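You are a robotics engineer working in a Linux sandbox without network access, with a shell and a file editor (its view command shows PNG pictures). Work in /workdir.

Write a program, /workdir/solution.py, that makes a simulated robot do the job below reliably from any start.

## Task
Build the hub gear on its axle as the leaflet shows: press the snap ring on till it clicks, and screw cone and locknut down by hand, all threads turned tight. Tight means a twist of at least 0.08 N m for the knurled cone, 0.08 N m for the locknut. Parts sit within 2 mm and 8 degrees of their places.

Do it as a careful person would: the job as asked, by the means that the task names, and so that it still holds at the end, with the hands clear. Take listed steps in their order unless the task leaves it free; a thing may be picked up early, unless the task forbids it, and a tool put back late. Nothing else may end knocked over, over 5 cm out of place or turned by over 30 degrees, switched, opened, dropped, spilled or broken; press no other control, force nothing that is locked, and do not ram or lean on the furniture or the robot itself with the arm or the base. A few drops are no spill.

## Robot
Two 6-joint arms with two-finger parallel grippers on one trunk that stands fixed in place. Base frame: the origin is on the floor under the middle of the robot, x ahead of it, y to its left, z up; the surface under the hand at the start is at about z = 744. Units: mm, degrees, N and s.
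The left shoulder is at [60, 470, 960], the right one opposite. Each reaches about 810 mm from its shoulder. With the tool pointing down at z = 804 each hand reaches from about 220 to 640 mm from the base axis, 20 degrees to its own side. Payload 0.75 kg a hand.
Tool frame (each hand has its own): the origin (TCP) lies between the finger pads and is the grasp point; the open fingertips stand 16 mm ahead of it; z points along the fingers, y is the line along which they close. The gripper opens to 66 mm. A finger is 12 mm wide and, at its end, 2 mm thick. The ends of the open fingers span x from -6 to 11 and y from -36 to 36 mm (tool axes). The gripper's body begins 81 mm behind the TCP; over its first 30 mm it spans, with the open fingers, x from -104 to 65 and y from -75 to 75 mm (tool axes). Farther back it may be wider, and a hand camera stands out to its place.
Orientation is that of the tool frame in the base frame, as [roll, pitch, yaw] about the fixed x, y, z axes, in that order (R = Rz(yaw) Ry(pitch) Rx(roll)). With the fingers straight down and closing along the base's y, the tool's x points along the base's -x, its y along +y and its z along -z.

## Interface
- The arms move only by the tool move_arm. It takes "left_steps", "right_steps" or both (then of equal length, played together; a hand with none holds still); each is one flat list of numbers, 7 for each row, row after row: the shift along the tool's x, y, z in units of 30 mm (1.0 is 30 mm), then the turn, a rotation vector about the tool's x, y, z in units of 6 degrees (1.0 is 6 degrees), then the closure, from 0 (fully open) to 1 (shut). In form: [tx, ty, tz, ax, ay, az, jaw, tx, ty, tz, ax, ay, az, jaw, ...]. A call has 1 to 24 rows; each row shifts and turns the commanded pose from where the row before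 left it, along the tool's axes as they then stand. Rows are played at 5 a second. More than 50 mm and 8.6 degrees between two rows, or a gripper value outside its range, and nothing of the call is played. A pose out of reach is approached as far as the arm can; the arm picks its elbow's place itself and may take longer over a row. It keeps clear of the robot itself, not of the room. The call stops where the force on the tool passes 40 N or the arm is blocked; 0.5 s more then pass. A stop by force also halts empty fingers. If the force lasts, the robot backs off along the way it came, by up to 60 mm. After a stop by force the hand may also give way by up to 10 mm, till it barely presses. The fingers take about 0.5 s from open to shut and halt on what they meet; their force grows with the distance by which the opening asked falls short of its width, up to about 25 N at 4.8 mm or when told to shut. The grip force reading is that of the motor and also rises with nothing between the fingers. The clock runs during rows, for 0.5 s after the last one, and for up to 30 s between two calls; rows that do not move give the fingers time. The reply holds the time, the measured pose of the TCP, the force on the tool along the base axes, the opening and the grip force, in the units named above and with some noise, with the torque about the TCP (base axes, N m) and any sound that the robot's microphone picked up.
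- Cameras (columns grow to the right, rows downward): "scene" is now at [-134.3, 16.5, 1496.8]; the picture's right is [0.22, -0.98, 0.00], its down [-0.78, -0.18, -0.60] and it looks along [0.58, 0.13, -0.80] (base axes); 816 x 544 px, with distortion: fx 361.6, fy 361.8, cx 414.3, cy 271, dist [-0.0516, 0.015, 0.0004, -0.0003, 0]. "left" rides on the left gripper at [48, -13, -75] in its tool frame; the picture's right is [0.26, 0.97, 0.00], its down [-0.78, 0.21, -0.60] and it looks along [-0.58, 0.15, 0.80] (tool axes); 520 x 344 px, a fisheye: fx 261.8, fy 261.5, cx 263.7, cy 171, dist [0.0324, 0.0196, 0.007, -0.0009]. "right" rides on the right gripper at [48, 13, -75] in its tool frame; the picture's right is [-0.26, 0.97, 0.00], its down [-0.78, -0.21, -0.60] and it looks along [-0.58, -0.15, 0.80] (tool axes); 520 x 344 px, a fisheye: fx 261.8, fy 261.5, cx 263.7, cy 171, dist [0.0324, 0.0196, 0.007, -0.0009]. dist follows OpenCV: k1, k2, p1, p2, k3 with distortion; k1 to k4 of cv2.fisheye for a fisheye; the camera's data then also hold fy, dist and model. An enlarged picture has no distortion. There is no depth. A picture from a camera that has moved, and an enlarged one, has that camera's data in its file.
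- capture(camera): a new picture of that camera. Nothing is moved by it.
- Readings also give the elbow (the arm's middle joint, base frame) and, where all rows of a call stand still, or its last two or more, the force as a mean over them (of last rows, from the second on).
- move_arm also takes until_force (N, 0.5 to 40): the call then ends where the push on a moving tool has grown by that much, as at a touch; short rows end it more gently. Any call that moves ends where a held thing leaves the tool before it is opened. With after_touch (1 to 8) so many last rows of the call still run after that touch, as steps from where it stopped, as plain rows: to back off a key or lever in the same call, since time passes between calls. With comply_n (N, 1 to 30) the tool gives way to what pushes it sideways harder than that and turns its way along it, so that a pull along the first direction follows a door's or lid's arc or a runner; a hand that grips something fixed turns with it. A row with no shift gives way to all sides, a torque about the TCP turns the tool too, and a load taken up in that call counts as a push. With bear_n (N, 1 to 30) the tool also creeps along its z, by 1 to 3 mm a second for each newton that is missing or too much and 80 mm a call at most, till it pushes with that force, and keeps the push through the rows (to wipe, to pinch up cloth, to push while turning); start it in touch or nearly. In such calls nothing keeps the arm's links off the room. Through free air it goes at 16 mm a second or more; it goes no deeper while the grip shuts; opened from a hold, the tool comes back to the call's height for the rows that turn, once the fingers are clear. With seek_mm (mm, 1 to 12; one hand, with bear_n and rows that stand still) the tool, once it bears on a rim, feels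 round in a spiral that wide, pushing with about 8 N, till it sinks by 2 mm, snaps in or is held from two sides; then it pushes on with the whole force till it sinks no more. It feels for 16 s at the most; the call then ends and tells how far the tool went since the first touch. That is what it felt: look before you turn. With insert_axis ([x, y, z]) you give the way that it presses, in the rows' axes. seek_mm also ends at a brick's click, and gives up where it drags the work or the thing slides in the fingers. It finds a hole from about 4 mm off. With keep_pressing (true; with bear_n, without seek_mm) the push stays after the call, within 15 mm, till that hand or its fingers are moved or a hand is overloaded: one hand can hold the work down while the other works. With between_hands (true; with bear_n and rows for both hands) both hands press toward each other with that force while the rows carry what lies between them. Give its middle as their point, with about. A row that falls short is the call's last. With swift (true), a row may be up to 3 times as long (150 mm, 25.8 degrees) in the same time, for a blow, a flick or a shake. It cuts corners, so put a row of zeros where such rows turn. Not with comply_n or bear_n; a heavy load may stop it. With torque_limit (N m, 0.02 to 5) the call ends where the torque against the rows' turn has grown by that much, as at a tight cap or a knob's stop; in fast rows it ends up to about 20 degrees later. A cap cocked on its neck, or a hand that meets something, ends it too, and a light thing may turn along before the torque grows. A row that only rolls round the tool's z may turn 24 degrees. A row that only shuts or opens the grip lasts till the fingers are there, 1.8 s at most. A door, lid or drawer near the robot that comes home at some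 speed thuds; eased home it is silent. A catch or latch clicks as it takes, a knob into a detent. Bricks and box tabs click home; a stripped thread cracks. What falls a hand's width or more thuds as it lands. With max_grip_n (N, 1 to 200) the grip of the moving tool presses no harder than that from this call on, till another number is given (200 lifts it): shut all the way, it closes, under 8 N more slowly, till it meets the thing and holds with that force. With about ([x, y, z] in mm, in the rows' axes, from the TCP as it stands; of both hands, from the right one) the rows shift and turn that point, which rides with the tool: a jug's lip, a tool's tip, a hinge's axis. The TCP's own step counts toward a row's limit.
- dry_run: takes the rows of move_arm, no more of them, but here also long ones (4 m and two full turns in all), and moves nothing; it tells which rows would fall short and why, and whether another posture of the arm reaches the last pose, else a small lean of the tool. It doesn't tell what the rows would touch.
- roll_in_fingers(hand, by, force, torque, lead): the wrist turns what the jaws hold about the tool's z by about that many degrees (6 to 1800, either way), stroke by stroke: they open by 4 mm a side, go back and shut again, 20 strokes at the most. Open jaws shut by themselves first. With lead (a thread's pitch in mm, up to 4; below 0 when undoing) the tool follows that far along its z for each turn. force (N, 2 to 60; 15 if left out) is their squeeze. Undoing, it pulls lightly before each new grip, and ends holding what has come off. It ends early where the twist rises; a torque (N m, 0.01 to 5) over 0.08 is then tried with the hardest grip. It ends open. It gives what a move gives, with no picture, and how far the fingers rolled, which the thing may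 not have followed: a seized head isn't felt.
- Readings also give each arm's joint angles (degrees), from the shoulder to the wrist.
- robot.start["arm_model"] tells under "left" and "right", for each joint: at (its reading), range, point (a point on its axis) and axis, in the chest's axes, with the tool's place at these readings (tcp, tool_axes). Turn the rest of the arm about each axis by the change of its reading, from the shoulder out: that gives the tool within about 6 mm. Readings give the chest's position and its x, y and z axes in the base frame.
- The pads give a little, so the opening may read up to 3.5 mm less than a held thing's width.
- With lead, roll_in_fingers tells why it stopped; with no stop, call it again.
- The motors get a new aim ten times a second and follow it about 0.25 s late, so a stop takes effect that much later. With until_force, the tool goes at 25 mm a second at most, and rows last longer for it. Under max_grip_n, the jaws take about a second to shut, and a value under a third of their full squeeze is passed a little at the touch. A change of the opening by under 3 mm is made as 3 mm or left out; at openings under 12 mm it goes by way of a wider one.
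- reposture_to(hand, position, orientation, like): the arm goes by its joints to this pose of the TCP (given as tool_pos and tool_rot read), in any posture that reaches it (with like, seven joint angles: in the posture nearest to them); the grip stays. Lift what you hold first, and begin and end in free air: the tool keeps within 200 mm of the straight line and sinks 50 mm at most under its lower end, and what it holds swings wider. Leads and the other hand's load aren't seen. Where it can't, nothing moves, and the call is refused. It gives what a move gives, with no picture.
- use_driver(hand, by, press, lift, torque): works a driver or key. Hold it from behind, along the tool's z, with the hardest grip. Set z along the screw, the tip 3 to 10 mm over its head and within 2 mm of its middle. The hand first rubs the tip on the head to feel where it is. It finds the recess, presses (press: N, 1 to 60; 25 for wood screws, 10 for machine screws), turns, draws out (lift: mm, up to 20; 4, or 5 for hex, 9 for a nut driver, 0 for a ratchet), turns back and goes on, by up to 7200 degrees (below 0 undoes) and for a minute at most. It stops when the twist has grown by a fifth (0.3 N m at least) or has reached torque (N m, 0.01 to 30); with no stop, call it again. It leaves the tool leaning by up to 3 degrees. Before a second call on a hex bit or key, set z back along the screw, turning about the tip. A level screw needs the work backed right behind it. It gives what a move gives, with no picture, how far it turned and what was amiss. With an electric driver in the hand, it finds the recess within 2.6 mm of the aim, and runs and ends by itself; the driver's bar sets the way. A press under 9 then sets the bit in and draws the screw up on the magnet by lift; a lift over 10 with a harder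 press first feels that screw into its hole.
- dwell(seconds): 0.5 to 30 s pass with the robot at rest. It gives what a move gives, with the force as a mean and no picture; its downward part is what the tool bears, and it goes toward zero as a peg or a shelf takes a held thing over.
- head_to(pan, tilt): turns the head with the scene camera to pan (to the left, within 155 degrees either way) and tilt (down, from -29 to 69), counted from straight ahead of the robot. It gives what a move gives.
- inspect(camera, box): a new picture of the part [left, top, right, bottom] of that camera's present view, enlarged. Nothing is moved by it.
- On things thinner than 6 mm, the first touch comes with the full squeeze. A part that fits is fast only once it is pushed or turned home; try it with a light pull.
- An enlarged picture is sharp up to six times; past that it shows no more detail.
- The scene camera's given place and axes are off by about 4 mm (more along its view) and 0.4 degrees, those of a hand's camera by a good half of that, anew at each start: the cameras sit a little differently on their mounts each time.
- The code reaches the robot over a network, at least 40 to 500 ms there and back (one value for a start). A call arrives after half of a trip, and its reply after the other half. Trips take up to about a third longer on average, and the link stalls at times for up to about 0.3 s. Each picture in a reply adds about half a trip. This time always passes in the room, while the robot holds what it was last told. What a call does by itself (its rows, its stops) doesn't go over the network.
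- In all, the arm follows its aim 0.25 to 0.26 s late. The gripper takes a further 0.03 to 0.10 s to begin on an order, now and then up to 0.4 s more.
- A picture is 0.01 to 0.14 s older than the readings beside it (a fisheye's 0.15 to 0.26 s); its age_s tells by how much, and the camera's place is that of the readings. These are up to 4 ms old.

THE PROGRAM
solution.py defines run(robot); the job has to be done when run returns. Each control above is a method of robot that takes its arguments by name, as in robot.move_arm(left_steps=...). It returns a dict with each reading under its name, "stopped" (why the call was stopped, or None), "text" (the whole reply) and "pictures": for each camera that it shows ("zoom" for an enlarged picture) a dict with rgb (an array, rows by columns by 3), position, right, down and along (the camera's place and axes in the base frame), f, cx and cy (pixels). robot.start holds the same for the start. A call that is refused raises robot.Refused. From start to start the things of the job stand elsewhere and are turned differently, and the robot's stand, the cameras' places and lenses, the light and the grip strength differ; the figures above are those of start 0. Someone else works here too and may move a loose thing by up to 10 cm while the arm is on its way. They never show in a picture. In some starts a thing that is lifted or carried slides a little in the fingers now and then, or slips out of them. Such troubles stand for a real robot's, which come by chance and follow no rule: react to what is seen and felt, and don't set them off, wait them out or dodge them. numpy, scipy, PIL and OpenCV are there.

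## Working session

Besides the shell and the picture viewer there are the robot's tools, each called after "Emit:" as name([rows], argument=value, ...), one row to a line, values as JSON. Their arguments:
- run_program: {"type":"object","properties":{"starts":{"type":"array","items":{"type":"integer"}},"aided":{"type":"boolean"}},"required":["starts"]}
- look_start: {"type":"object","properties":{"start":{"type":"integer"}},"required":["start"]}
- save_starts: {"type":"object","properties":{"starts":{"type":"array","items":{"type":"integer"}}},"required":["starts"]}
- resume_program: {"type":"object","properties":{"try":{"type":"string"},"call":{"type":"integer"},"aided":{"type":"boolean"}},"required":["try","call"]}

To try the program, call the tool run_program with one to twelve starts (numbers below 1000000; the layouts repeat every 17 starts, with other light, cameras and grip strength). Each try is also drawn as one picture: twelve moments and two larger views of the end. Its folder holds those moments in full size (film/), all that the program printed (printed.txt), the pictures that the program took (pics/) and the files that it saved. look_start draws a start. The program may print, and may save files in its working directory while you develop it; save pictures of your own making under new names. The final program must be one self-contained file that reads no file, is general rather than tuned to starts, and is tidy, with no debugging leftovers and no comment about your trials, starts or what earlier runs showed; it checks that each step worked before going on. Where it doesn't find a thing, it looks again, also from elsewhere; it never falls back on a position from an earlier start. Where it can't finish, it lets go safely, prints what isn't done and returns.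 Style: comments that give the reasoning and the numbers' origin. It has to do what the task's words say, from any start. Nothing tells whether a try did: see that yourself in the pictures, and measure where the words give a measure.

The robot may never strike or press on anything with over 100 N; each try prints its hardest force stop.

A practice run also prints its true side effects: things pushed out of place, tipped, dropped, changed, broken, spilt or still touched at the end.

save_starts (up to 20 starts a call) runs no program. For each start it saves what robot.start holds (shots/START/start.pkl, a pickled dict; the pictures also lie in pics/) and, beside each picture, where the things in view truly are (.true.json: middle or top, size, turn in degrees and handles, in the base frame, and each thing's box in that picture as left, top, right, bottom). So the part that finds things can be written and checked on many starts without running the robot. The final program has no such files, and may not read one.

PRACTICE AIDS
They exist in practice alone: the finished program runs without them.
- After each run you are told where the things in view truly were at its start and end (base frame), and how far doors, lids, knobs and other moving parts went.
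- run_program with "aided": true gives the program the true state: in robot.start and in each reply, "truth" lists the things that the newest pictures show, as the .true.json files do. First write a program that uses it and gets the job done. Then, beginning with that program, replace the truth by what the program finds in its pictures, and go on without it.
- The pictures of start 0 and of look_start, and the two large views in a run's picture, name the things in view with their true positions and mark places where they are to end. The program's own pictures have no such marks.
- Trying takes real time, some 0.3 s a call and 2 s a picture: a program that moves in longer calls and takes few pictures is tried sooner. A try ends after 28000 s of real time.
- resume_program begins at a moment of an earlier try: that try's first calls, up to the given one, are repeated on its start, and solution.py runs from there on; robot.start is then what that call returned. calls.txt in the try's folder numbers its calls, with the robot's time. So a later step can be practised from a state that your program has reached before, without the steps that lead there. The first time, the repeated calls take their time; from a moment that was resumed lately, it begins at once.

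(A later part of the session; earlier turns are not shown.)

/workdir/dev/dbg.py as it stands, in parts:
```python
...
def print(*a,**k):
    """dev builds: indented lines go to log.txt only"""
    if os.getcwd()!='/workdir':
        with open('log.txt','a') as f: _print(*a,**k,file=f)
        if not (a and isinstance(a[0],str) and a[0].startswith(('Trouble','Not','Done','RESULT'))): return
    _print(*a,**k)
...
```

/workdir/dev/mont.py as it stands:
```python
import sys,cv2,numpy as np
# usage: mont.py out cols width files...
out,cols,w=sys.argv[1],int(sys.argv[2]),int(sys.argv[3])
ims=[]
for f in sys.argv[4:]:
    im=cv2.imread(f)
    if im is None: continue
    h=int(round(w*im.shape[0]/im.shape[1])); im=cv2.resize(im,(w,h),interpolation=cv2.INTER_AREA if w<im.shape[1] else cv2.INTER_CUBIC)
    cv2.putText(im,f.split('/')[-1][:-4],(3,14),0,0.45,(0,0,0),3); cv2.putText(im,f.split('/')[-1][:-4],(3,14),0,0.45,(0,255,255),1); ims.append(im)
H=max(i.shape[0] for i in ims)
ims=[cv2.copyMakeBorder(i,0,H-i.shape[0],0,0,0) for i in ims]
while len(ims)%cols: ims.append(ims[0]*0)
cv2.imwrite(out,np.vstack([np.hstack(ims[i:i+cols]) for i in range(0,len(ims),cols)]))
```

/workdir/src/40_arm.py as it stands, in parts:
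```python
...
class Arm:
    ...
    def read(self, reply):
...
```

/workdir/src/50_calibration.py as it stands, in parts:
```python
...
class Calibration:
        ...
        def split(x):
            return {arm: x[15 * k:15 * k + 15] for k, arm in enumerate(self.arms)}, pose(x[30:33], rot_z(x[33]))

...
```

```bash
cd /workdir; cat src/40_arm.py; cat dev/fits.py dev/f21.py dev/x43.py dev/sumry.py
```

```text
# ---------------------------------------------------------------------------------------------
# The arms. Link lengths and joint ranges are those of robot.start["arm_model"]. Joints are
# counted waist, shoulder, elbow, forearm roll, wrist pitch, wrist roll, as for the right arm.
# ---------------------------------------------------------------------------------------------

UPPER_ARM, FOREARM, HAND, CRANK = 305.85, 300.0, 199.8, 11.228
SHOULDERS = {"left": np.array([60.0, 470.0, 960.0]), "right": np.array([60.0, -470.0, 960.0])}
OPENING = 66.0
RUN_UP = 27.0  # a fine approach begins so far over its goal
# By how much each joint trails its aim, whichever way it moves; refined while the arm works.
FRICTION = np.array([0.2, 0.75, 0.4, 0.06, 0.06, 0.2])
STIFFNESS = np.array([50, 290, 250, 11, 42, 11])  # N m/rad, from how far the joints give under a push


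def forward(side, q):
    fore = rot_z(q[0]) @ rot_y(q[1] + q[2])
    wrist = SHOULDERS[side] + rot_z(q[0]) @ rot_y(q[1] + CRANK)[:, 2] * UPPER_ARM + fore[:, 2] * FOREARM
    R = fore @ rot_z(q[3]) @ rot_y(q[4]) @ rot_z(q[5])
    return pose(wrist + HAND * R[:, 2], R)


def joints(side, T):
    """The elbow-up joint angles for one tool pose or many; NaN where it is out of reach."""
    x, y, z = np.moveaxis(T[..., :3, 3] - HAND * T[..., :3, 2] - SHOULDERS[side], -1, 0)
    cosine = (x * x + y * y + z * z - UPPER_ARM ** 2 - FOREARM ** 2) / (2 * UPPER_ARM * FOREARM)
    bend, waist = np.arccos(np.where(np.abs(cosine) > 1, np.nan, cosine)), np.arctan2(y, x)
    upper = np.arctan2(np.hypot(x, y), z) - np.arctan2(FOREARM * np.sin(bend), UPPER_ARM + FOREARM * cosine)
    cw, sw, cp, sp = (f(a)[..., None] for a in (waist, upper + bend) for f in (np.cos, np.sin))
    out, across, up = cw * T[..., 0, :3] + sw * T[..., 1, :3], cw * T[..., 1, :3] - sw * T[..., 0, :3], T[..., 2, :3]
    down, along = cp * out - sp * up, sp * out + cp * up  # the tool's axes as the forearm sees them
    return np.stack([waist, upper - CRANK * DEG, bend + CRANK * DEG, np.arctan2(across[..., 2], down[..., 2]),
                     np.arccos(np.clip(along[..., 2], -1, 1)), np.arctan2(along[..., 1], -along[..., 0])], -1) / DEG


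def room(q):
    """Degrees left to the nearest joint limit. The elbow stays bent, so that it can still correct,
    and the wrist stays off its singular straight pose."""
    low, high = np.array([-170, -100, 22, -165, 15, -168]), np.array([170, 67, 170, 165, 120, 168])
    return np.nan_to_num(np.minimum(q - low, high - q).min(-1), nan=-1.0)


def loads(q):
    """The levers that gravity has on the shoulder, elbow and wrist pitch, each about 1 at most."""
    fore = rot_y(q[1] + q[2])
    hand = (fore @ rot_z(q[3]) @ rot_y(q[4]))
    wrist = hand[1, 1] * hand[0, 2] - hand[0, 1] * hand[1, 2]
    elbow = fore[0, 2] + 0.25 * hand[0, 2]
    return np.array([0, 0.6 * math.sin((q[1] + CRANK) * DEG) + 0.4 * elbow, elbow,
                     fore[1, 2] * hand[0, 2] - fore[0, 2] * hand[1, 2], wrist, 0])


def to_pixels(picture, points):
    """Where points, given in the camera's own axes, fall in its plain picture."""
    x, y, z = np.asarray(points, float).T
    k = picture["dist"]
    if picture.get("model") == "fisheye":
        t = np.arctan2(np.hypot(x, y), z)
        stretch = t * (1 + k[0] * t ** 2 + k[1] * t ** 4 + k[2] * t ** 6 + k[3] * t ** 8) / (np.hypot(x, y) + 1e-9)
    else:
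        r2 = (x * x + y * y) / z ** 2
        stretch = (1 + k[0] * r2 + k[1] * r2 ** 2) / z
    return np.stack([picture["f"] * x * stretch + picture["cx"], picture["f"] * y * stretch + picture["cy"]], 1)


def box_around(picture, camera, points, margin):
    """The box of the plain picture that holds these points with a margin (mm), or None."""
    local = apply(inverse(camera), np.atleast_2d(points))
    if local[:, 2].min() < 15:
        return None
    pixels = to_pixels(picture, np.vstack([local + margin * np.array(d) for d in
                                           ((1, 0, 0), (-1, 0, 0), (0, 1, 0), (0, -1, 0))]))
    size = np.array(picture["rgb"].shape[1::-1])
    low, high = np.clip(pixels.min(0), 0, size), np.clip(pixels.max(0), 0, size)
    return [int(round(v)) for v in (*low, *high)] if (high - low).min() > 10 else None


class Trouble(Exception):
    """A step did not work out."""


class Arm:
    """One arm. Its poses are true ones: the readings, corrected by the calibration. The joints are
    soft, so each aim is set ahead by the sag and the friction that the joint will trail by."""

    def __init__(self, robot, side):
        self.robot, self.side = robot, side
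        self.lens = robot.start["pictures"][side]
        model = robot.start["arm_model"][side]
        start = pose(robot.start[side + "_tool_pos"], np.array(model["tool_axes"]).T)
        self.given_mount = inverse(start) @ camera_pose(self.lens)
        self.errors = np.zeros(15)  # joint offsets (6), flex under gravity (3), camera mount (6)
        self.trail = np.stack([np.zeros(6), FRICTION], 1)
        self.doubt = np.tile(np.diag([0.2, 0.1]) ** 2, (6, 1, 1))
        self.opening, self.heard = OPENING, ""
        self.part = self.held = None  # what it holds, and that thing's pose in the tool frame
        self.rest_pose = pose([300, 0.92 * SHOULDERS[side][1], 1010], rot_y(180))
        self.read(robot.start)
        self.restart()

    def read(self, reply):
        self.reply = reply
        R = Rotation.from_euler("xyz", reply[self.side + "_tool_rot"], degrees=True).as_matrix()
        q = joints(self.side, pose(reply[self.side + "_tool_pos"], R))
        self.q = self.q if np.isnan(q).any() else q
        self.width = reply[self.side + "_gripper_width"]
        self.twist = -float(R[:, 2] @ reply[self.side + "_torque"])  # against rolling clockwise
        self.heard += str(reply.get("heard") or "")
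        if reply.get("heard"): print('    heard', reply["heard"])  #dbg

    def bend(self, q, errors=None):
        errors = self.errors if errors is None else errors
        return errors[:6] + loads(q) * [0, errors[6], errors[7], errors[8], errors[8], 0]

    def mount(self, errors=None):
        errors = self.errors if errors is None else errors
        return self.given_mount @ pose(errors[9:12], rot(errors[12:15]))

    def true_pose(self, q, errors=None):
        return forward(self.side, q + self.bend(q, errors))

    @property
    def tool(self):
        return self.true_pose(self.q)

    @property
    def camera(self):
        return self.tool @ self.mount()

    def fingers(self, grow):
        """The fingers as a hider. Their pads give, so on a part they stand wider than they read."""
        return fingers_shape(self.width + 1.3 * (self.part is not None)), self.tool, grow

    def hiders(self, grow):
        return [self.fingers(grow)] + ([] if self.part is None else [(self.part.kind.shape, self.tool @ self.held, 0.7)])

    def outline(self, width):
        """Points on the hand and on what it holds (tool frame)."""
        points = hand_points(width)
        return points if self.part is None else np.vstack([points, apply(self.held, self.part.kind.rims)])

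    def readings_for(self, T):
        q = joints(self.side, T)
        return q - self.bend(q - self.bend(q))

    def sag(self, q):
        return loads(q) * [0, 1.5, 0.5, 0.0, 0.0, 0] + self.trail[:, 0]

    def learn(self, before):
        """A Kalman step on the sag and the friction of each joint that has just moved freely. The
        robot's own inverse kinematics scatters the joints by 0.05 to 0.2 degrees."""
        miss = self.q - self.want
        for j, scatter in enumerate((0.05, 0.12, 0.2, 0.12, 0.2, 0.15)):
            moved = (self.q[j] - before[j]) * self.way[j]
            if moved > 0.4:
                h = np.array([1.0, -self.way[j]])
                P = self.doubt[j] + np.diag([0.01 + 0.002 * min(moved, 20), 0.003]) ** 2
                gain = P @ h / (h @ P @ h + scatter ** 2)
                self.trail[j] += gain * np.clip(miss[j], -0.6, 0.6)
                self.doubt[j] = P - np.outer(gain, h @ P)

    def rates(self, q, point):
        """By how many mm a point of the tool moves for a degree of each joint."""
        here = apply(self.true_pose(q), point)
        return np.stack([apply(self.true_pose(q + 0.1 * e), point) - here for e in np.eye(6)], 1) / 0.1

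    def bearing_down(self, q, point, force):
        """Where to aim the joints so that, held up at q, a point of the tool pushes straight down.
        Merely aiming lower would also push outward, with more than half of that force."""
        return q - force * self.rates(q, point)[2] / 1000 / DEG ** 2 / STIFFNESS

    def send(self, aims, opening=None, rest=0, **options):
        """Run the motors' aim through these poses, then rest for so many rows."""
        self.opening = self.opening if opening is None else opening
        rows = []
        for aim in aims:
            whole = pose_step(aim, self.aim)
            for left in range(int(max(norm(whole[:3]) / 49, norm(whole[3:]) / 8.4)) + 1, 0, -1):
                # The robot rounds each row to 0.1 mm and 0.01 degrees; so is it here, to keep count.
                step = pose_step(inverse(self.aim) @ aim, np.eye(4)) / left
                shift, turn = step[:3].round(1), step[3:].round(2)
                rows.append([*(shift / 30), *(turn / 6)])
                self.aim = self.aim @ pose(shift, rot(turn))
        rows += [[0.0] * 6] * rest
        closure = float(np.clip(1 - self.opening / OPENING, 0, 1))
        for k in range(0, len(rows), 24):
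            steps = [float(v) for row in rows[k:k + 24] for v in (*row, closure)]
            self.read(self.robot.move_arm(**{self.side + "_steps": steps}, **options))
            if self.reply["stopped"]:
                print('STOPPED', self.reply["stopped"], self.reply["text"][:300])  #dbg
                self.restart()
                raise Trouble(f"the {self.side} arm was stopped: {self.reply['stopped']}")

    def lead(self, q):
        """The aim that brings the joints from where they were last wanted to these readings."""
        # A waist that is to stay gets no lead, or it would creep on.
        moving = np.abs(q - self.want) > [0.06, 0.01, 0.01, 0.01, 0.01, 0.01]
        self.way, self.want = np.where(moving, np.sign(q - self.want), self.way * [0, 1, 1, 1, 1, 1]), q
        return forward(self.side, q - self.sag(q) + self.trail[:, 1] * self.way)

    def restart(self):
        """At the start and after a stop, the robot's aim is the pose that it measures."""
        self.want, self.way, self.aim = self.q, np.zeros(6), forward(self.side, self.q)

    def room(self, T):
        return room(joints(self.side, T) - self.errors[:6])

    def astray(self):
        """A pose beyond a joint's range changes the robot's aim without a word; it shows as a miss."""
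        miss = pose_step(self.tool, self.wanted)
        if norm(miss[:3]) > 12 or norm(miss[3:]) > 3: print('    miss', miss)  #dbg
        return norm(miss[:3]) > 14 or norm(miss[3:]) > 4

    @property
    def wanted(self):
        return self.true_pose(self.want)

    def line(self, goal, start=None, step=30.0):
        """Joint readings along a straight line."""
        start = self.wanted if start is None else start
        way = pose_step(goal, start)
        count = int(max(norm(way[:3]) / step, norm(way[3:]) / 6)) + 1
        return [self.readings_for(stepped(start, way * (k + 1) / count)) for k in range(count)]

    def go(self, path, opening=None, rest=1):
        """Move through a list of joint readings, one a row."""
        if np.isnan(path).any():
            raise Trouble("a pose is out of reach")
        before = self.q
        self.send([self.lead(q) for q in path], opening, rest)
        self.learn(before)

    def jump(self, T):
        """Go by the joints to a pose in free air. This also makes the aim exactly known again."""
        self.aim = self.lead(self.readings_for(T))
        rpy = Rotation.from_matrix(self.aim[:3, :3]).as_euler("xyz", degrees=True)
        self.read(self.robot.reposture_to(hand=self.side, position=self.aim[:3, 3].tolist(), orientation=rpy.tolist(),
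                                          like=list(self.reply[self.side + "_joint angles"])))

    def rise(self, height, rest=1):
        """Go straight up, as far as the arm reaches."""
        self.go([q for q in self.line(shifted(self.wanted, height * UP), step=8) if q[2] > 15], rest=rest)

    def shift(self, way):
        self.send([shifted(self.aim, way)])
        self.want = self.q

    def slants(self, goal):
        """Lines over a goal, nearly upright, each with how poorly the arm follows it. A joint that
        stops sticks in its friction and no longer answers to corrections, so the waist has to keep
        turning, and the elbow about as fast as the shoulder."""
        q = self.readings_for(goal)
        out, across = polar(1, q[0]), polar(1, q[0] + 90)
        per_out, per_up = (q - self.readings_for(shifted(goal, -e)) for e in (out, UP))
        best = np.clip(-(per_up[2] - 0.9 * per_up[1]) / (per_out[2] - 0.9 * per_out[1]), -0.22, 0.22)
        lines = [(UP + share * best * out + side * across, 8 * (1 - share) * abs(best) + 8 * (0.14 - abs(side)))
                 for share in (1, 0.5, 0) for side in (0.14, -0.14, 0.07, -0.07)]
        return [(line, cost + 100 * (self.room(shifted(goal, RUN_UP * line)) < -0.9)) for line, cost in lines]

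    def approach(self, goal, point, line, beyond=0.0):
        """Bring a point of the tool down a line to where it is in the goal pose, to about 0.3 mm.
        Each new orientation lands the hand up to a mm off, so the last steps are plain shifts, long
        enough to keep the joints sliding. About 0.7 of a miss carries over to the next step."""
        target = apply(goal, point)
        for redo in range(3):
            top = shifted(goal, RUN_UP * line)
            if norm(apply(self.wanted, point) - apply(top, point)) > 1:
                self.go(self.line(top, step=10.0), rest=0)
            self.go([self.readings_for(shifted(goal, 18 * line))])
            mended = np.zeros(3)
            trace = []  #dbg
            axes = np.array([polar(1, self.q[0]), polar(1, self.q[0] + 90), UP])  #dbg
            for height, lower in ((18, 12), (12, 6), (6, -beyond)):
                miss = apply(self.tool, point) - target - height * line
                trace.append((axes @ miss).round(1))  #dbg
                if height == 6 and norm(miss[:2]) > 1.2 and redo < 2:
                    break
                step = np.clip(0.75 * miss - 0.1 * mended * [1, 1, 0], -4, 4)
                mended += step
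                self.shift((max(lower, 0) - height) * line + min(lower, 0) * UP - step)
            else:
                print('    approach', *trace, (axes @ (apply(self.tool, point) - target + beyond * UP)).round(1), 'elbow', round(self.q[2]), axes @ line)  #dbg
                return
            print('    redo', *trace)  #dbg

    def look(self, points, margin):
        """An enlarged picture of what lies around these points, or None if they are out of view. The
        place that comes with a picture differs from the arm's readings by up to a mm. The moves go by
        the readings, so the picture must too, and by fresh ones, since the joints creep."""
        self.send([], rest=1)
        box = box_around(self.lens, self.camera, points, margin)
        if box is None:
            return None
        picture = self.robot.inspect(camera=self.side, box=box)["pictures"]["zoom"]
        return View(picture, self.camera)
"""loads the fit dumps of runs; each record gets view, kind, hiders and the true z where it is known"""
import glob,pickle,sys
exec(open('/workdir/dev/core.py').read())
KN={k.name:k for k in KINDS}
STACK={'planet carrier':[35],'planet pin':[38],'planet gear':[45],'gear ring':[45],'pawl':[62],'bronze clutch':[62],'ball ring':[62],'ball cage':[29,78],'sprocket driver':[76],'dust ring':[88],'three-lug sprocket':[91],'snap ring':[95.7],'knurled cone':[],'locknut':[]}
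def records(pat):
    for d in sorted(glob.glob(f'/workdir/runs/{pat}')):
        try: f=open(d+'/fits.pkl','rb')
        except: continue
        rest=None; first=False; mat=744.0; n=0
        while True:
            try: r=pickle.load(f)
            except EOFError: break
            r['run']=d.split('/')[-1]; k=r['K']=KN[r['kind']]; r['z']=None; r['n']=n; n+=1
            if r['tag']=='loose':
                mat=r['truez']; opts=[0]+[p[4] for p in PEGS if p[0] is k][:1]
                z=min(opts,key=lambda o:abs(mat+o-r['T'][2,3]))
                rest=None
                if lean_of(r['T'])<2.5 and abs(mat+z-r['T'][2,3])<3.5: r['z']=mat+z; rest=r['z']-r['T'][2,3]
                first=True
            elif r['tag']=='held':
                if first and rest is not None: r['z']=r['truez']+rest
                first=False
            elif r['tag']!='examine' and STACK[k.name]:
                z=min(STACK[k.name],key=lambda o:abs(mat+o-r['T'][2,3]))
                if abs(mat+z-r['T'][2,3])<2.5: r['z']=mat+z
            yield r
def view_of(r):
    return View(dict(rgb=cv2.imdecode(r['png'],1),f=r['f'],cx=r['centre'][0],cy=r['centre'][1]),r['camera'])
def hiders_of(r):
    return [(AXLE if s=='axle' else fingers_shape(s[1]) if isinstance(s,tuple) else KN[s].shape,P,g) for s,P,g in r['hiders']]
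exec(open('/workdir/dev/fits.py').read())
TR={'050_start2':[(472,-153,747)],'050_start4':[(334,146,747)],'050_start8':[(213,-192,743)],'050_start12':[(351,-1,747)],'050_start3':[(358,-248,747),(602,-269,747)],'050_start1':[(442,-65,751)]}
ims=[];keep=[]
for run,ts in TR.items():
  for t in ts:
    n=0; last=[]
    for r in records(run):
        if r['tag'] in('examine','loose') and norm((r['T'][:3,3]-t)[:2])<22: last.append(r)
    print(run,t,len(last))
    for r in last[:1]+last[-2:]:
        v=view_of(r); keep.append(r)
        ims.append(label(overlay(v,[] if r['tag']=='examine' else [(r['K'].shape,r['T'],hiders_of(r))]),f"{run[4:]} {r['tag']} {r['n']}"))
cv2.imwrite('/tmp/m.png',grid(ims,6,320))
def run(robot):
    robot=Counted(robot); job=restore(robot,'/workdir/runs/041_start26/ck/fcone.pkl')
    c=job.top(CONE); c.T[2,3]-=1
    try:
        for k,(kind,seats) in enumerate(job.steps()):
            if kind in (NUT,):
                job.build(kind,seats); checkpoint(robot,job,'f'+kind.name.split()[-1])
        for a in job.arms: job.park(a)
    except Trouble as t: print('Trouble',t)
import sys,glob,re
# compact per-part summary of runs
for d in sorted(glob.glob(f'/workdir/runs/{sys.argv[1]}_start*')):
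    L=open(d+'/log.txt').read().split('\n'); out=[]; cur=None
    for l in L:
        if m:=re.match(r'  pick (.*) (left|right) cost (\S+) b (\d+) tilt (\S+)',l): cur=[m[1].split()[-1] if 'ring' not in m[1] and 'gear' not in m[1] else m[1].replace(' ',''),m[2][0],0,'']; out.append(cur)
        elif 'attempt' in l and cur: cur[2]+=1
        elif (m:=re.match(r'    check .* score (\S+) \[\s*\S+\s+\S+\s+(\S+)',l)) and cur: cur[3]=f'({m[1][1:]},{float(m[2]):.1f})'
        elif re.match(r'Trouble|NOT SEATED|  turn|\w*Error|<run_path>|Not done|Done',l): out.append('<'+l.replace('Trouble: ','').replace('. Looking at the bench again.','').replace('; the commanded pose is now the measured one','').strip()[:110]+'>')
    print(d.split('/')[-1],' '.join(o if isinstance(o,str) else f'{o[0]}:{o[1]}{o[2]}'+(o[3] if len(sys.argv)>2 else '') for o in out))
```

```bash
cd /workdir; cat dev/build.py; python3 dev/build.py >/dev/null; python3 dev/f21.py
```

```text
import glob,sys
final='final' in sys.argv
out=''
for f in sorted(glob.glob('/workdir/src/[0-9]*.py')):
    for l in open(f):
        if final and l.rstrip().endswith('#dbg'): continue
        out+=l
extra=[a for a in sys.argv[1:] if a.endswith('.py')]
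if not final: out+='\n\n'+open('/workdir/dev/dbg.py').read()
for e in extra: out+='\n\n'+open(e).read()
open('/workdir/solution.py','w').write(out.rstrip()+'\n')
compile(out,'solution.py','exec'); print(len(out.splitlines()),'lines')
050_start2 (472, -153, 747) 2
050_start4 (334, 146, 747) 11
050_start8 (213, -192, 743) 0
050_start12 (351, -1, 747) 14
050_start3 (358, -248, 747) 21
050_start3 (602, -269, 747) 0
050_start1 (442, -65, 751) 3
```

View /tmp/m.png

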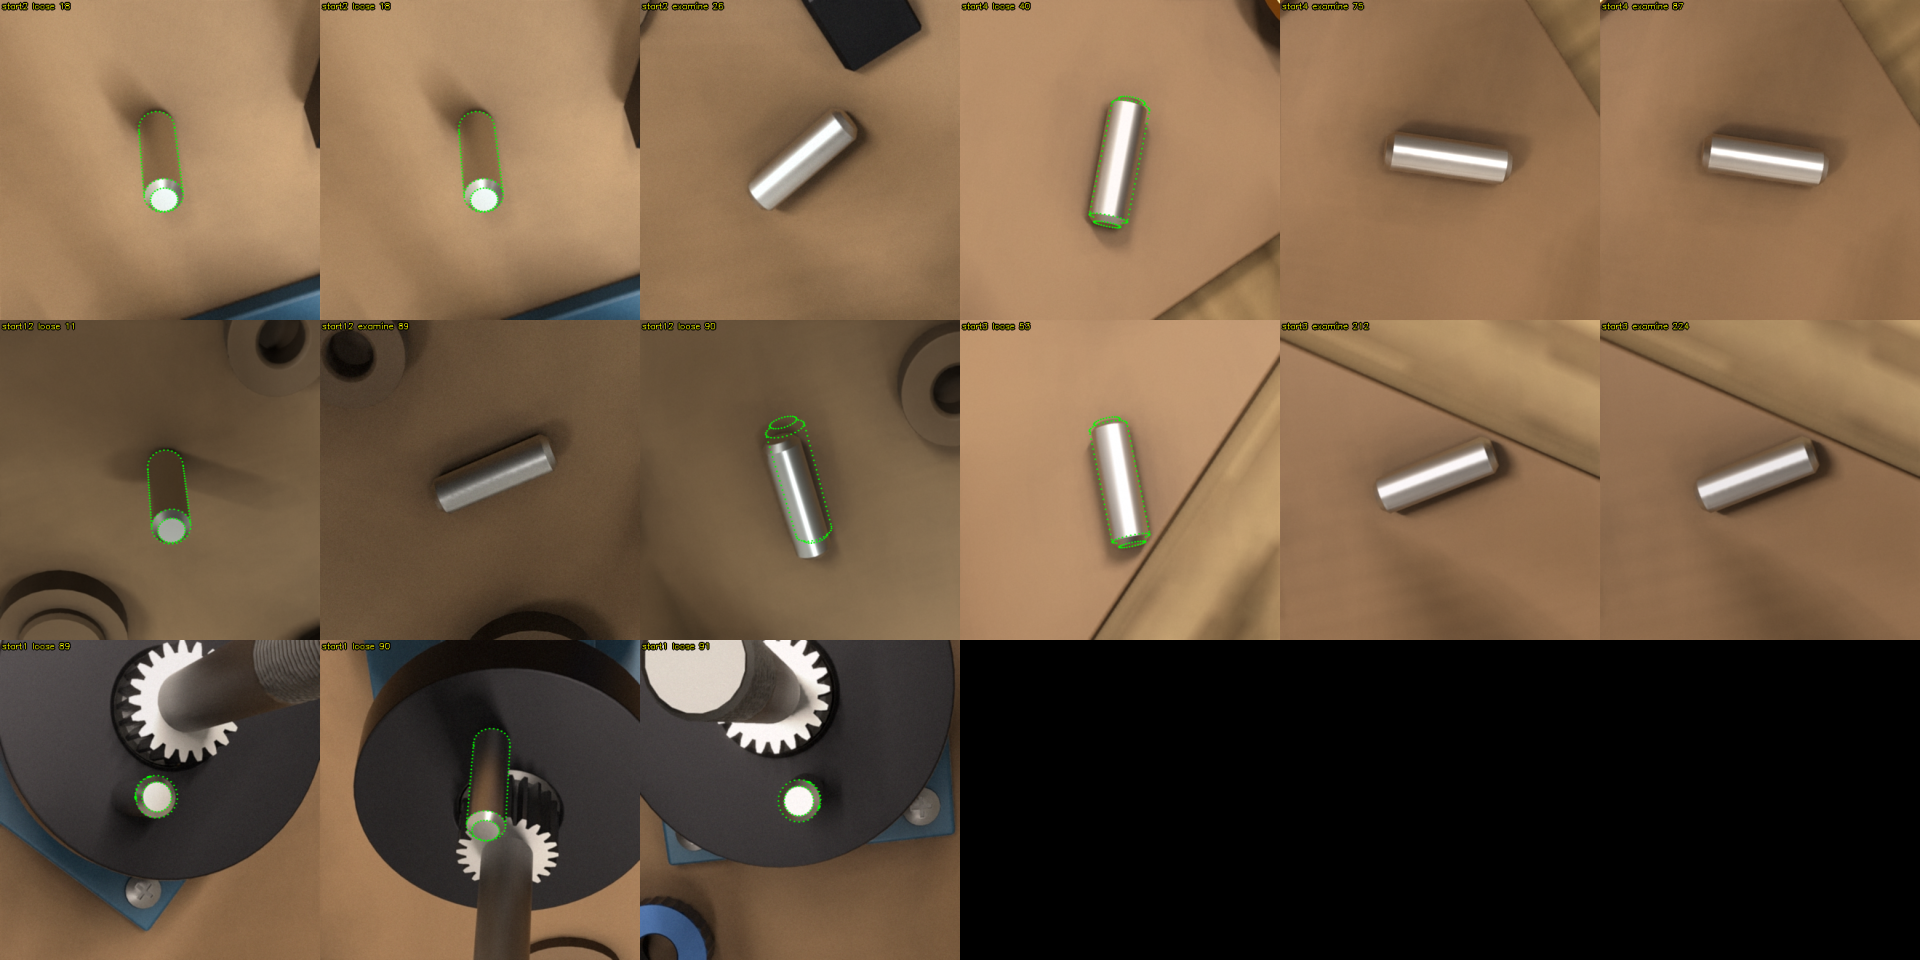

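```bash
cd /workdir; for d in runs/04[0-9]_start* runs/03[5-9]_start*; do grep -H -B3 -E "Trouble.*(slipped|left the tool|held thing|does not lie)" $d/log.txt 2>/dev/null | cut -c1-210 | sed 's#runs/##; s#/log.txt##'; done | head -120
```

```text
045_start30-left_joint angles: [9.6, -21.4, 0.0, 120.8, -2.0, 79.6, 11.4]
045_start30-left_elbow: [7.0, 478.9, 1261.1]
045_start30-right
045_start30:Trouble: the right arm was stopped: stopped in row 15 (right hand): the held thing left the tool; the commanded pose is now the measured one. Looking at the bench again.
045_start31-left_joint angles: [46.1, 32.9, 0.0, 71.6, 2.2, 74.1, -8.0]
045_start31-left_elbow: [208.1, 317.1, 1180.0]
045_start31-rig
045_start31:Trouble: the left arm was stopped: stopped in row 16 (left hand): the held thing left the tool; the commanded pose is now the measured one. Looking at the bench again.
--
045_start31-left_joint angles: [62.8, 43.7, 0.0, 61.2, 3.3, 51.1, -3.1]
045_start31-left_elbow: [173.8, 246.9, 1136.2]
045_start31-r
045_start31:Trouble: the left arm was stopped: stopped in row 5 (left hand): the held thing left the tool; the commanded pose is now the measured one. Looking at the bench again.
047_start30-left_finger_force: 0.2
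047_start30-left_joint angles: [9.6, -21.5, 0.0, 120.7, -1.9, 79.3, 11.6]
047_start30-
047_start30:Trouble: the right arm was stopped: stopped in row 6 (right hand): the held thing left the tool; the commanded pose is now the measured one.
049_start31-left_joint angles: [47.5, 49.9, 0.0, 43.6, 0.3, 92.5, -12.3]
049_start31-left_elbow: [241.0, 273.2, 1107.9]
049_start31-rig
049_start31:Trouble: the left arm was stopped: stopped in row 20 (left hand): the held thing left the tool; the commanded pose is now the measured one.
--
049_start31-left_joint angles: [48.9, 47.5, 0.0, 46.8, -2.9, 89.9, -50.4]
049_start31-left_elbow: [232.1, 273.1, 1119.0]
049_start31-rig
049_start31:Trouble: the left arm was stopped: stopped in row 16 (left hand): the held thing left the tool; the commanded pose is now the measured one.
049_start37-    shut: miss [-0.61  0.07 -0.41] 
049_start37-    shut: width 14.7 of 16
049_start37-    held pawl score 0.23 w 13.4 [ 0.4  -1.86  4.65  3.29 -3.61  6.57]
049_start37:Trouble: the pawl does not lie in the hand as it should.
049_start41-left_joint angles: [8.6, -22.4, 0.0, 121.7, 1.9, 78.2, 7.9]
049_start41-left_elbow: [1.1, 479.0, 1260.1]
049_start41-right
049_start41:Trouble: the right arm was stopped: stopped in row 6 (right hand): the held thing left the tool; the commanded pose is now the measured one.
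049_start42-left_joint angles: [9.1, -22.1, 0.0, 120.7, 0.5, 79.5, 11.0]
049_start42-left_elbow: [3.0, 479.1, 1260.0]
049_start42-rig
049_start42:Trouble: the right arm was stopped: stopped in row 12 (right hand): the held thing left the tool; the commanded pose is now the measured one.
```

```bash
cd /workdir; grep -n -E "RESULT|Trouble|built planet|pick |NOT SEATED|examine \[.*\(|STOPPED|lost|missing" runs/050_start1/log.txt | cut -c1-200 | head -120
```

```text
1:RESULT drops ['planet pin', 'dust ring', 'planet carrier', 'gear ring', 'pawl']
4:   lost ['ball cage', 'ball cage', 'planet carrier', 'planet pin', 'planet pin', 'planet pin', 'planet gear', 'planet gear', 'planet gear', 'gear ring', 'pawl', 'pawl', 'bronze clutch', 'ball ring',
25:   missing []
27:  choose ball cage direct 3.9 pick 1.8 seat 1.4 lean 1
29:  pick ball cage right cost 4.9 b 204 tilt -16 turn 144 lift 0.0 slope 0
42:  choose planet carrier direct 3.1 pick 0.8 seat 1.1 lean 0
44:  pick planet carrier left cost 3.1 b 192 tilt -22 turn 0 lift 0.0 slope 0
51:RESULT dropped planet carrier 33 40 [  0.   1. 145.]
52:Trouble: dropped.
54:   lost ['planet carrier', 'bronze clutch']
57:   examine [429.46 -31.78 780.63] [('bronze clutch', 0.57, 42, 165)]
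61:   examine [382.94  39.45 749.23] [('planet carrier', 0.56, 96, 13)]
62:   missing []
63:  choose planet carrier direct 3.2 pick 1.1 seat 1.1 lean 13
66:  pick planet carrier right cost 3.3 b 252 tilt -22 turn 120 lift 0.0 slope 0
81:  choose planet pin direct 4.2 pick 0.8 seat 3.0 lean 0
83:  pick planet pin left cost 4.3 b 192 tilt -22 turn 246 lift 3.0 slope 0
89:RESULT dropped planet pin 30 45 [  4.  59. 150.]
90:Trouble: dropped.
92:   lost ['planet pin', 'bronze clutch']
95:   examine [305.74  94.88 755.23] [('planet pin', 0.87, 68, 10)]
96:   examine [368.58  13.77 751.17] [('bronze clutch', 0.71, 148, 0)]
97:   missing []
98:  choose planet pin direct 3.5 pick 0.8 seat 2.5 lean 0
100:  pick planet pin right cost 3.6 b 318 tilt 14 turn 312 lift 3.0 slope 0
106:    built planet carrier score 0.61 [ -0.38  -0.6   -0.65   0.19   0.45 117.88]
112:    built planet carrier score 0.58 [ -0.8   -0.13  -0.45   0.21   0.51 120.94]
117:    built planet carrier score 0.60 [ -0.51  -0.11  -0.48   0.3    0.46 128.6 ]
122:    built planet carrier score 0.57 [ -0.4    0.17  -0.48   0.23   0.5  136.48]
127:    built planet carrier score 0.55 [ -0.41  -0.06  -0.49   0.12   0.53 136.69]
132:    built planet carrier score 0.58 [ -0.45  -0.07  -0.52   0.29   0.53 143.3 ]
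137:    built planet carrier score 0.58 [ -0.2   -0.2   -0.57   0.1    0.53 149.6 ]
142:    built planet carrier score 0.59 [ -0.33  -0.04  -0.48   0.03   0.6  157.01]
147:    built planet carrier score 0.57 [ -0.43  -0.2   -0.52   0.02   0.64 163.96]
152:    built planet carrier score 0.56 [ -0.39  -0.36  -0.33  -0.1    0.66 165.13]
157:    built planet carrier score 0.57 [ -0.36   0.01  -0.28  -0.13   0.62 165.5 ]
162:    built planet carrier score 0.52 [ -0.58  -0.09  -0.3   -0.1    0.69 162.97]
169:NOT SEATED planet pin
171:  choose planet pin direct 4.2 pick 0.8 seat 2.8 lean 0
173:  pick planet pin right cost 4.2 b 330 tilt 20 turn 318 lift 3.0 slope 0
179:    built planet carrier score 0.61 [ -0.23   0.04  -1.11   0.46  -0.11 169.18]
184:    built planet carrier score 0.61 [ -0.25   0.28  -0.95   0.51  -0.08 168.73]
189:    built planet carrier score 0.59 [ -0.15   0.41  -0.9    0.49  -0.16 166.53]
194:    built planet carrier score 0.59 [ -0.01   0.3   -1.2    0.49  -0.16 167.11]
199:    built planet carrier score 0.59 [  0.01   0.13  -0.92   0.48  -0.13 167.23]
204:    built planet carrier score 0.59 [ -0.01   0.18  -0.96   0.45  -0.13 166.51]
209:    built planet carrier score 0.60 [ -0.05   0.17  -0.75   0.47  -0.11 168.33]
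214:    built planet carrier score 0.62 [  0.01  -0.2   -0.93   0.48  -0.1  166.24]
219:    built planet carrier score 0.58 [ -0.17  -0.02  -0.95   0.48  -0.1  165.63]
224:    built planet carrier score 0.58 [ -0.04   0.21  -1.1    0.39  -0.09 165.09]
229:    built planet carrier score 0.59 [ -0.03   0.16  -1.02   0.48  -0.19 164.77]
234:    built planet carrier score 0.59 [ -0.06  -0.09  -0.72   0.4   -0.07 163.99]
238:Trouble: the planet pin does not go into its place.
244:   lost ['planet pin', 'planet pin', 'planet pin', 'bronze clutch']
248:   examine [305.76  94.88 755.22] [('planet pin', 0.86, 67, 10)]
249:   examine [ 376.07 -216.87  755.22] [('planet pin', 0.86, 67, 9), ('bronze clutch', 0.55, 86, 97)]
251:   examine [429.46 -31.78 789.51] [('planet pin', 0.83, 64, 27)]
259:   missing []
260:  choose planet pin direct 9.0 pick 5.9 seat 3.0 lean 27
264:  pick planet pin right cost 5.9 b 276 tilt -28 turn 174 lift 3.0 slope 0
270:    built planet carrier score 0.53 [  0.16  -0.67  -0.97   0.16   0.06 166.06]
275:    built planet carrier score 0.56 [  0.04  -0.68  -0.69   0.14   0.07 158.68]
281:    built planet carrier score 0.55 [  0.07  -0.7   -0.85   0.08   0.06 156.46]
286:    built planet carrier score 0.56 [  0.15  -0.86  -1.     0.1    0.08 158.41]
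291:    built planet carrier score 0.53 [  0.16  -0.87  -0.57   0.09   0.07 150.9 ]
297:    built planet carrier score 0.58 [ -0.04  -0.69  -0.76   0.11   0.02 142.6 ]
303:    built planet carrier score 0.57 [  0.27  -0.34  -0.72   0.07  -0.01 136.94]
304:Trouble: a pose is out of reach.
310:   lost ['planet pin', 'planet pin', 'planet pin']
314:   examine [ 249.65 -213.38  755.23] [('planet pin', 0.68, 49, 1)]
315:   examine [305.74  94.88 755.22] [('planet pin', 0.85, 66, 10)]
316:   examine [ 376.07 -216.87  755.22] [('planet pin', 0.86, 66, 10)]
317:   missing []
318:  choose planet pin direct 4.2 pick 0.8 seat 2.9 lean 1
320:  pick planet pin right cost 4.2 b 60 tilt -22 turn 42 lift 3.0 slope 0
326:    built planet carrier score 0.44 [  0.86  -0.45  -0.36  -0.06  -0.1  142.36]
331:    built planet carrier score 0.58 [  0.75  -0.03  -0.45  -0.04   0.03 133.7 ]
336:    built planet carrier score 0.58 [  0.39  -0.11  -0.46  -0.04   0.14 126.86]
342:    built planet carrier score 0.56 [  0.4   -0.07  -0.26  -0.06   0.08 121.28]
347:    built planet carrier score 0.53 [  0.73   0.    -0.34  -0.12   0.03 116.33]
352:    built planet carrier score 0.59 [  0.59  -0.33  -0.37  -0.09   0.08 109.82]
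357:    built planet carrier score 0.56 [  0.5   -0.48  -0.41  -0.11   0.08 100.81]
363:    built planet carrier score 0.64 [ 0.38 -0.28 -0.54 -0.09  0.07 91.68]
370:    built planet carrier score 0.66 [ 0.62 -0.19 -0.46 -0.1   0.06 84.54]
377:    built planet carrier score 0.63 [ 0.62 -0.08 -0.44 -0.07  0.02 78.28]
387:NOT SEATED planet pin
388:Trouble: the planet pin is not seen in its place.
390:   lost ['planet pin', 'planet pin', 'planet pin']
393:   examine [305.76  94.88 755.22] [('planet pin', 0.85, 66, 10)]
394:   examine [ 376.06 -216.86  755.22] [('planet pin', 0.86, 66, 9)]
395:   examine [429.46 -31.78 789.79] [('planet pin', 0.58, 38, 28)]
396:   missing []
397:  choose planet pin direct 5.7 pick 1.7 seat 3.5 lean 28
400:  pick planet pin right cost 5.8 b 66 tilt -22 turn 6 lift 3.0 slope 0
401:STOPPED stopped in row 1 (right hand): the force on the tool passed its limit at 48 N (the readings are from after the stop); the commanded pose is now the measured one time_s: 1596.7
411:Trouble: the right arm was stopped: stopped in row 1 (right hand): the force on the tool passed its limit at 48 N (the readings are from after the stop); the commanded pose is now the measured one
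414:   lost ['planet pin', 'planet pin', 'planet pin']
417:   examine [305.76  94.89 755.22] [('planet pin', 0.86, 67, 10)]
418:   examine [ 376.09 -216.87  755.22] [('planet pin', 0.85, 66, 9)]
419:   examine [429.46 -31.78 789.79] [('planet pin', 0.56, 36, 30)]
420:   missing []
421:  choose planet pin direct 5.7 pick 1.6 seat 3.5 lean 30
424:  pick planet pin right cost 5.9 b 54 tilt -22 turn 18 lift 3.0 slope 0
430:Trouble: the fingers did not get hold of the planet pin.
432:   lost ['planet pin', 'planet pin', 'planet pin']
435:   examine [305.76  94.89 755.22] [('planet pin', 0.85, 66, 10)]
436:   examine [ 376.06 -216.86  755.22] [('planet pin', 0.86, 67, 10)]
445:   missing ['planet pin']
446:  choose planet pin direct 4.5 pick 0.8 seat 3.3 lean 10
448:  pick planet pin left cost 4.9 b 12 tilt -22 turn 90 lift 3.0 slope 0
454:    built planet carrier score 0.46 [-0.4   0.34 -0.73  0.08 -0.15 72.78]
459:    built planet carrier score 0.43 [-0.3   0.19 -0.93  0.12  0.02 68.04]
466:NOT SEATED planet pin
467:Trouble: the planet pin is not seen in its place.
469:   lost ['planet pin', 'planet pin', 'planet pin']
471:   examine [ 376.06 -216.87  755.22] [('planet pin', 0.86, 66, 10)]
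472:   examine [429.46 -31.78 789.3 ] [('planet pin', 0.66, 45, 24)]
480:   missing []
481:  choose planet pin direct 5.5 pick 1.8 seat 3.4 lean 24
484:  pick planet pin right cost 5.6 b 66 tilt -22 turn 12 lift 3.0 slope 0
```

```bash
cd /workdir; cat > dev/g2.py <<'E'
import glob,re
for d in sorted(glob.glob('/workdir/runs/0[2-9]*_start*')):
    try: L=open(d+'/log.txt').read().split('\n')
    except: continue
    if any('RESULT drops' in l for l in L): continue
    last='';since=[]
    for i,l in enumerate(L):
        if l.startswith('  pick') or l.startswith('  stroke'): last=l; since=[]
        elif l.startswith('    '): since.append(l.split()[0])
        if l.startswith('STOPPED') and 'left the tool' in l or 'has slipped' in l:
            nxt=[x for x in L[i:i+40] if x.startswith('   examine') and '(' in x or x.startswith('   found')][:2]
            print(d[14:],last[2:40],since[-4:],l[8:45],[x[3:90] for x in nxt])
E
python3 dev/g2.py; ls runs/050_start1/dbg | sed -n '28,48p' | tr '\n' ' '
```

```text
045_start30 pick dust ring right cost 2.5 b 96 til ['shut:', 'shut:', 'held', 'heard'] stopped in row 15 (right hand): the h ['found dust ring 1.23 [  8.84 -60.57  -0.21] 0 1', 'found knurled cone 1.23 [-64.41  17.32  -0.01] 0 0']
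045_start31 pick ball cage left cost 5.3 b 264 til ['shut:', 'shut:', 'held', 'heard'] stopped in row 16 (left hand): the he ['found knurled cone 1.27 [-40.45  59.94   0.03] 0 0', 'found planet carrier 1.24 [-22.23 117.51   3.71] 30 1']
045_start31 pick snap ring left cost 7.2 b 294 til ['approach', 'shut:', 'shut:', 'held'] stopped in row 5 (left hand): the hel ['found knurled cone 1.27 [-40.55  59.91   0.03] 0 0', 'found locknut 1.04 [-61.13 -38.33   0.  ] 28 0']
047_start30 pick knurled cone right cost 2.5 b 18  ['approach', 'shut:', 'shut:'] stopped in row 6 (right hand): the he ['found knurled cone 1.12 [-62.06  10.7   -0.03] 0 0', "examine [316.89 -20.63 750.18] [('knurled cone', 0.74, 106, 1)]"]
049_start31 stroke locknut left by -300 tilt -4 co ['approach', 'shut:', 'shut:', 'twists'] stopped in row 20 (left hand): the he []
049_start31 stroke locknut left by -300 tilt -4 co ['approach', 'shut:', 'shut:', 'twists'] stopped in row 16 (left hand): the he []
049_start41 stroke locknut right by -60 tilt -16 c ['approach', 'shut:', 'shut:', 'twists'] stopped in row 6 (right hand): the he []
049_start42 pick three-lug sprocket right cost 3.8 ['approach', 'shut:', 'shut:', 'held'] stopped in row 12 (right hand): the h []
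028_held-ball-cage.jpg 029_held-ball-cage.jpg 030_stand.jpg 031_held-ball-cage.jpg 032_check-ball-cage.jpg 033_far-planet-carrier.jpg 034_held-planet-carrier.jpg 035_change.jpg 036_change.jpg 037_change.jpg 038_change.jpg 039_change.jpg 040_examine.jpg 041_examine.jpg 042_examine.jpg 043_examine.jpg 044_examine.jpg 045_examine.jpg 046_far-planet-carrier.jpg 047_far-planet-carrier.jpg 048_held-planet-carrier.jpg 
```

```bash
cd /workdir/runs/050_start1/dbg; python3 /workdir/dev/mont.py /tmp/m.png 4 420 033* 045* 046* 048* $(ls | grep built | sed -n '1p;3p;14p;30p'); ls /workdir/runs/050_start1/pics | wc -l
```

```text
1098
```

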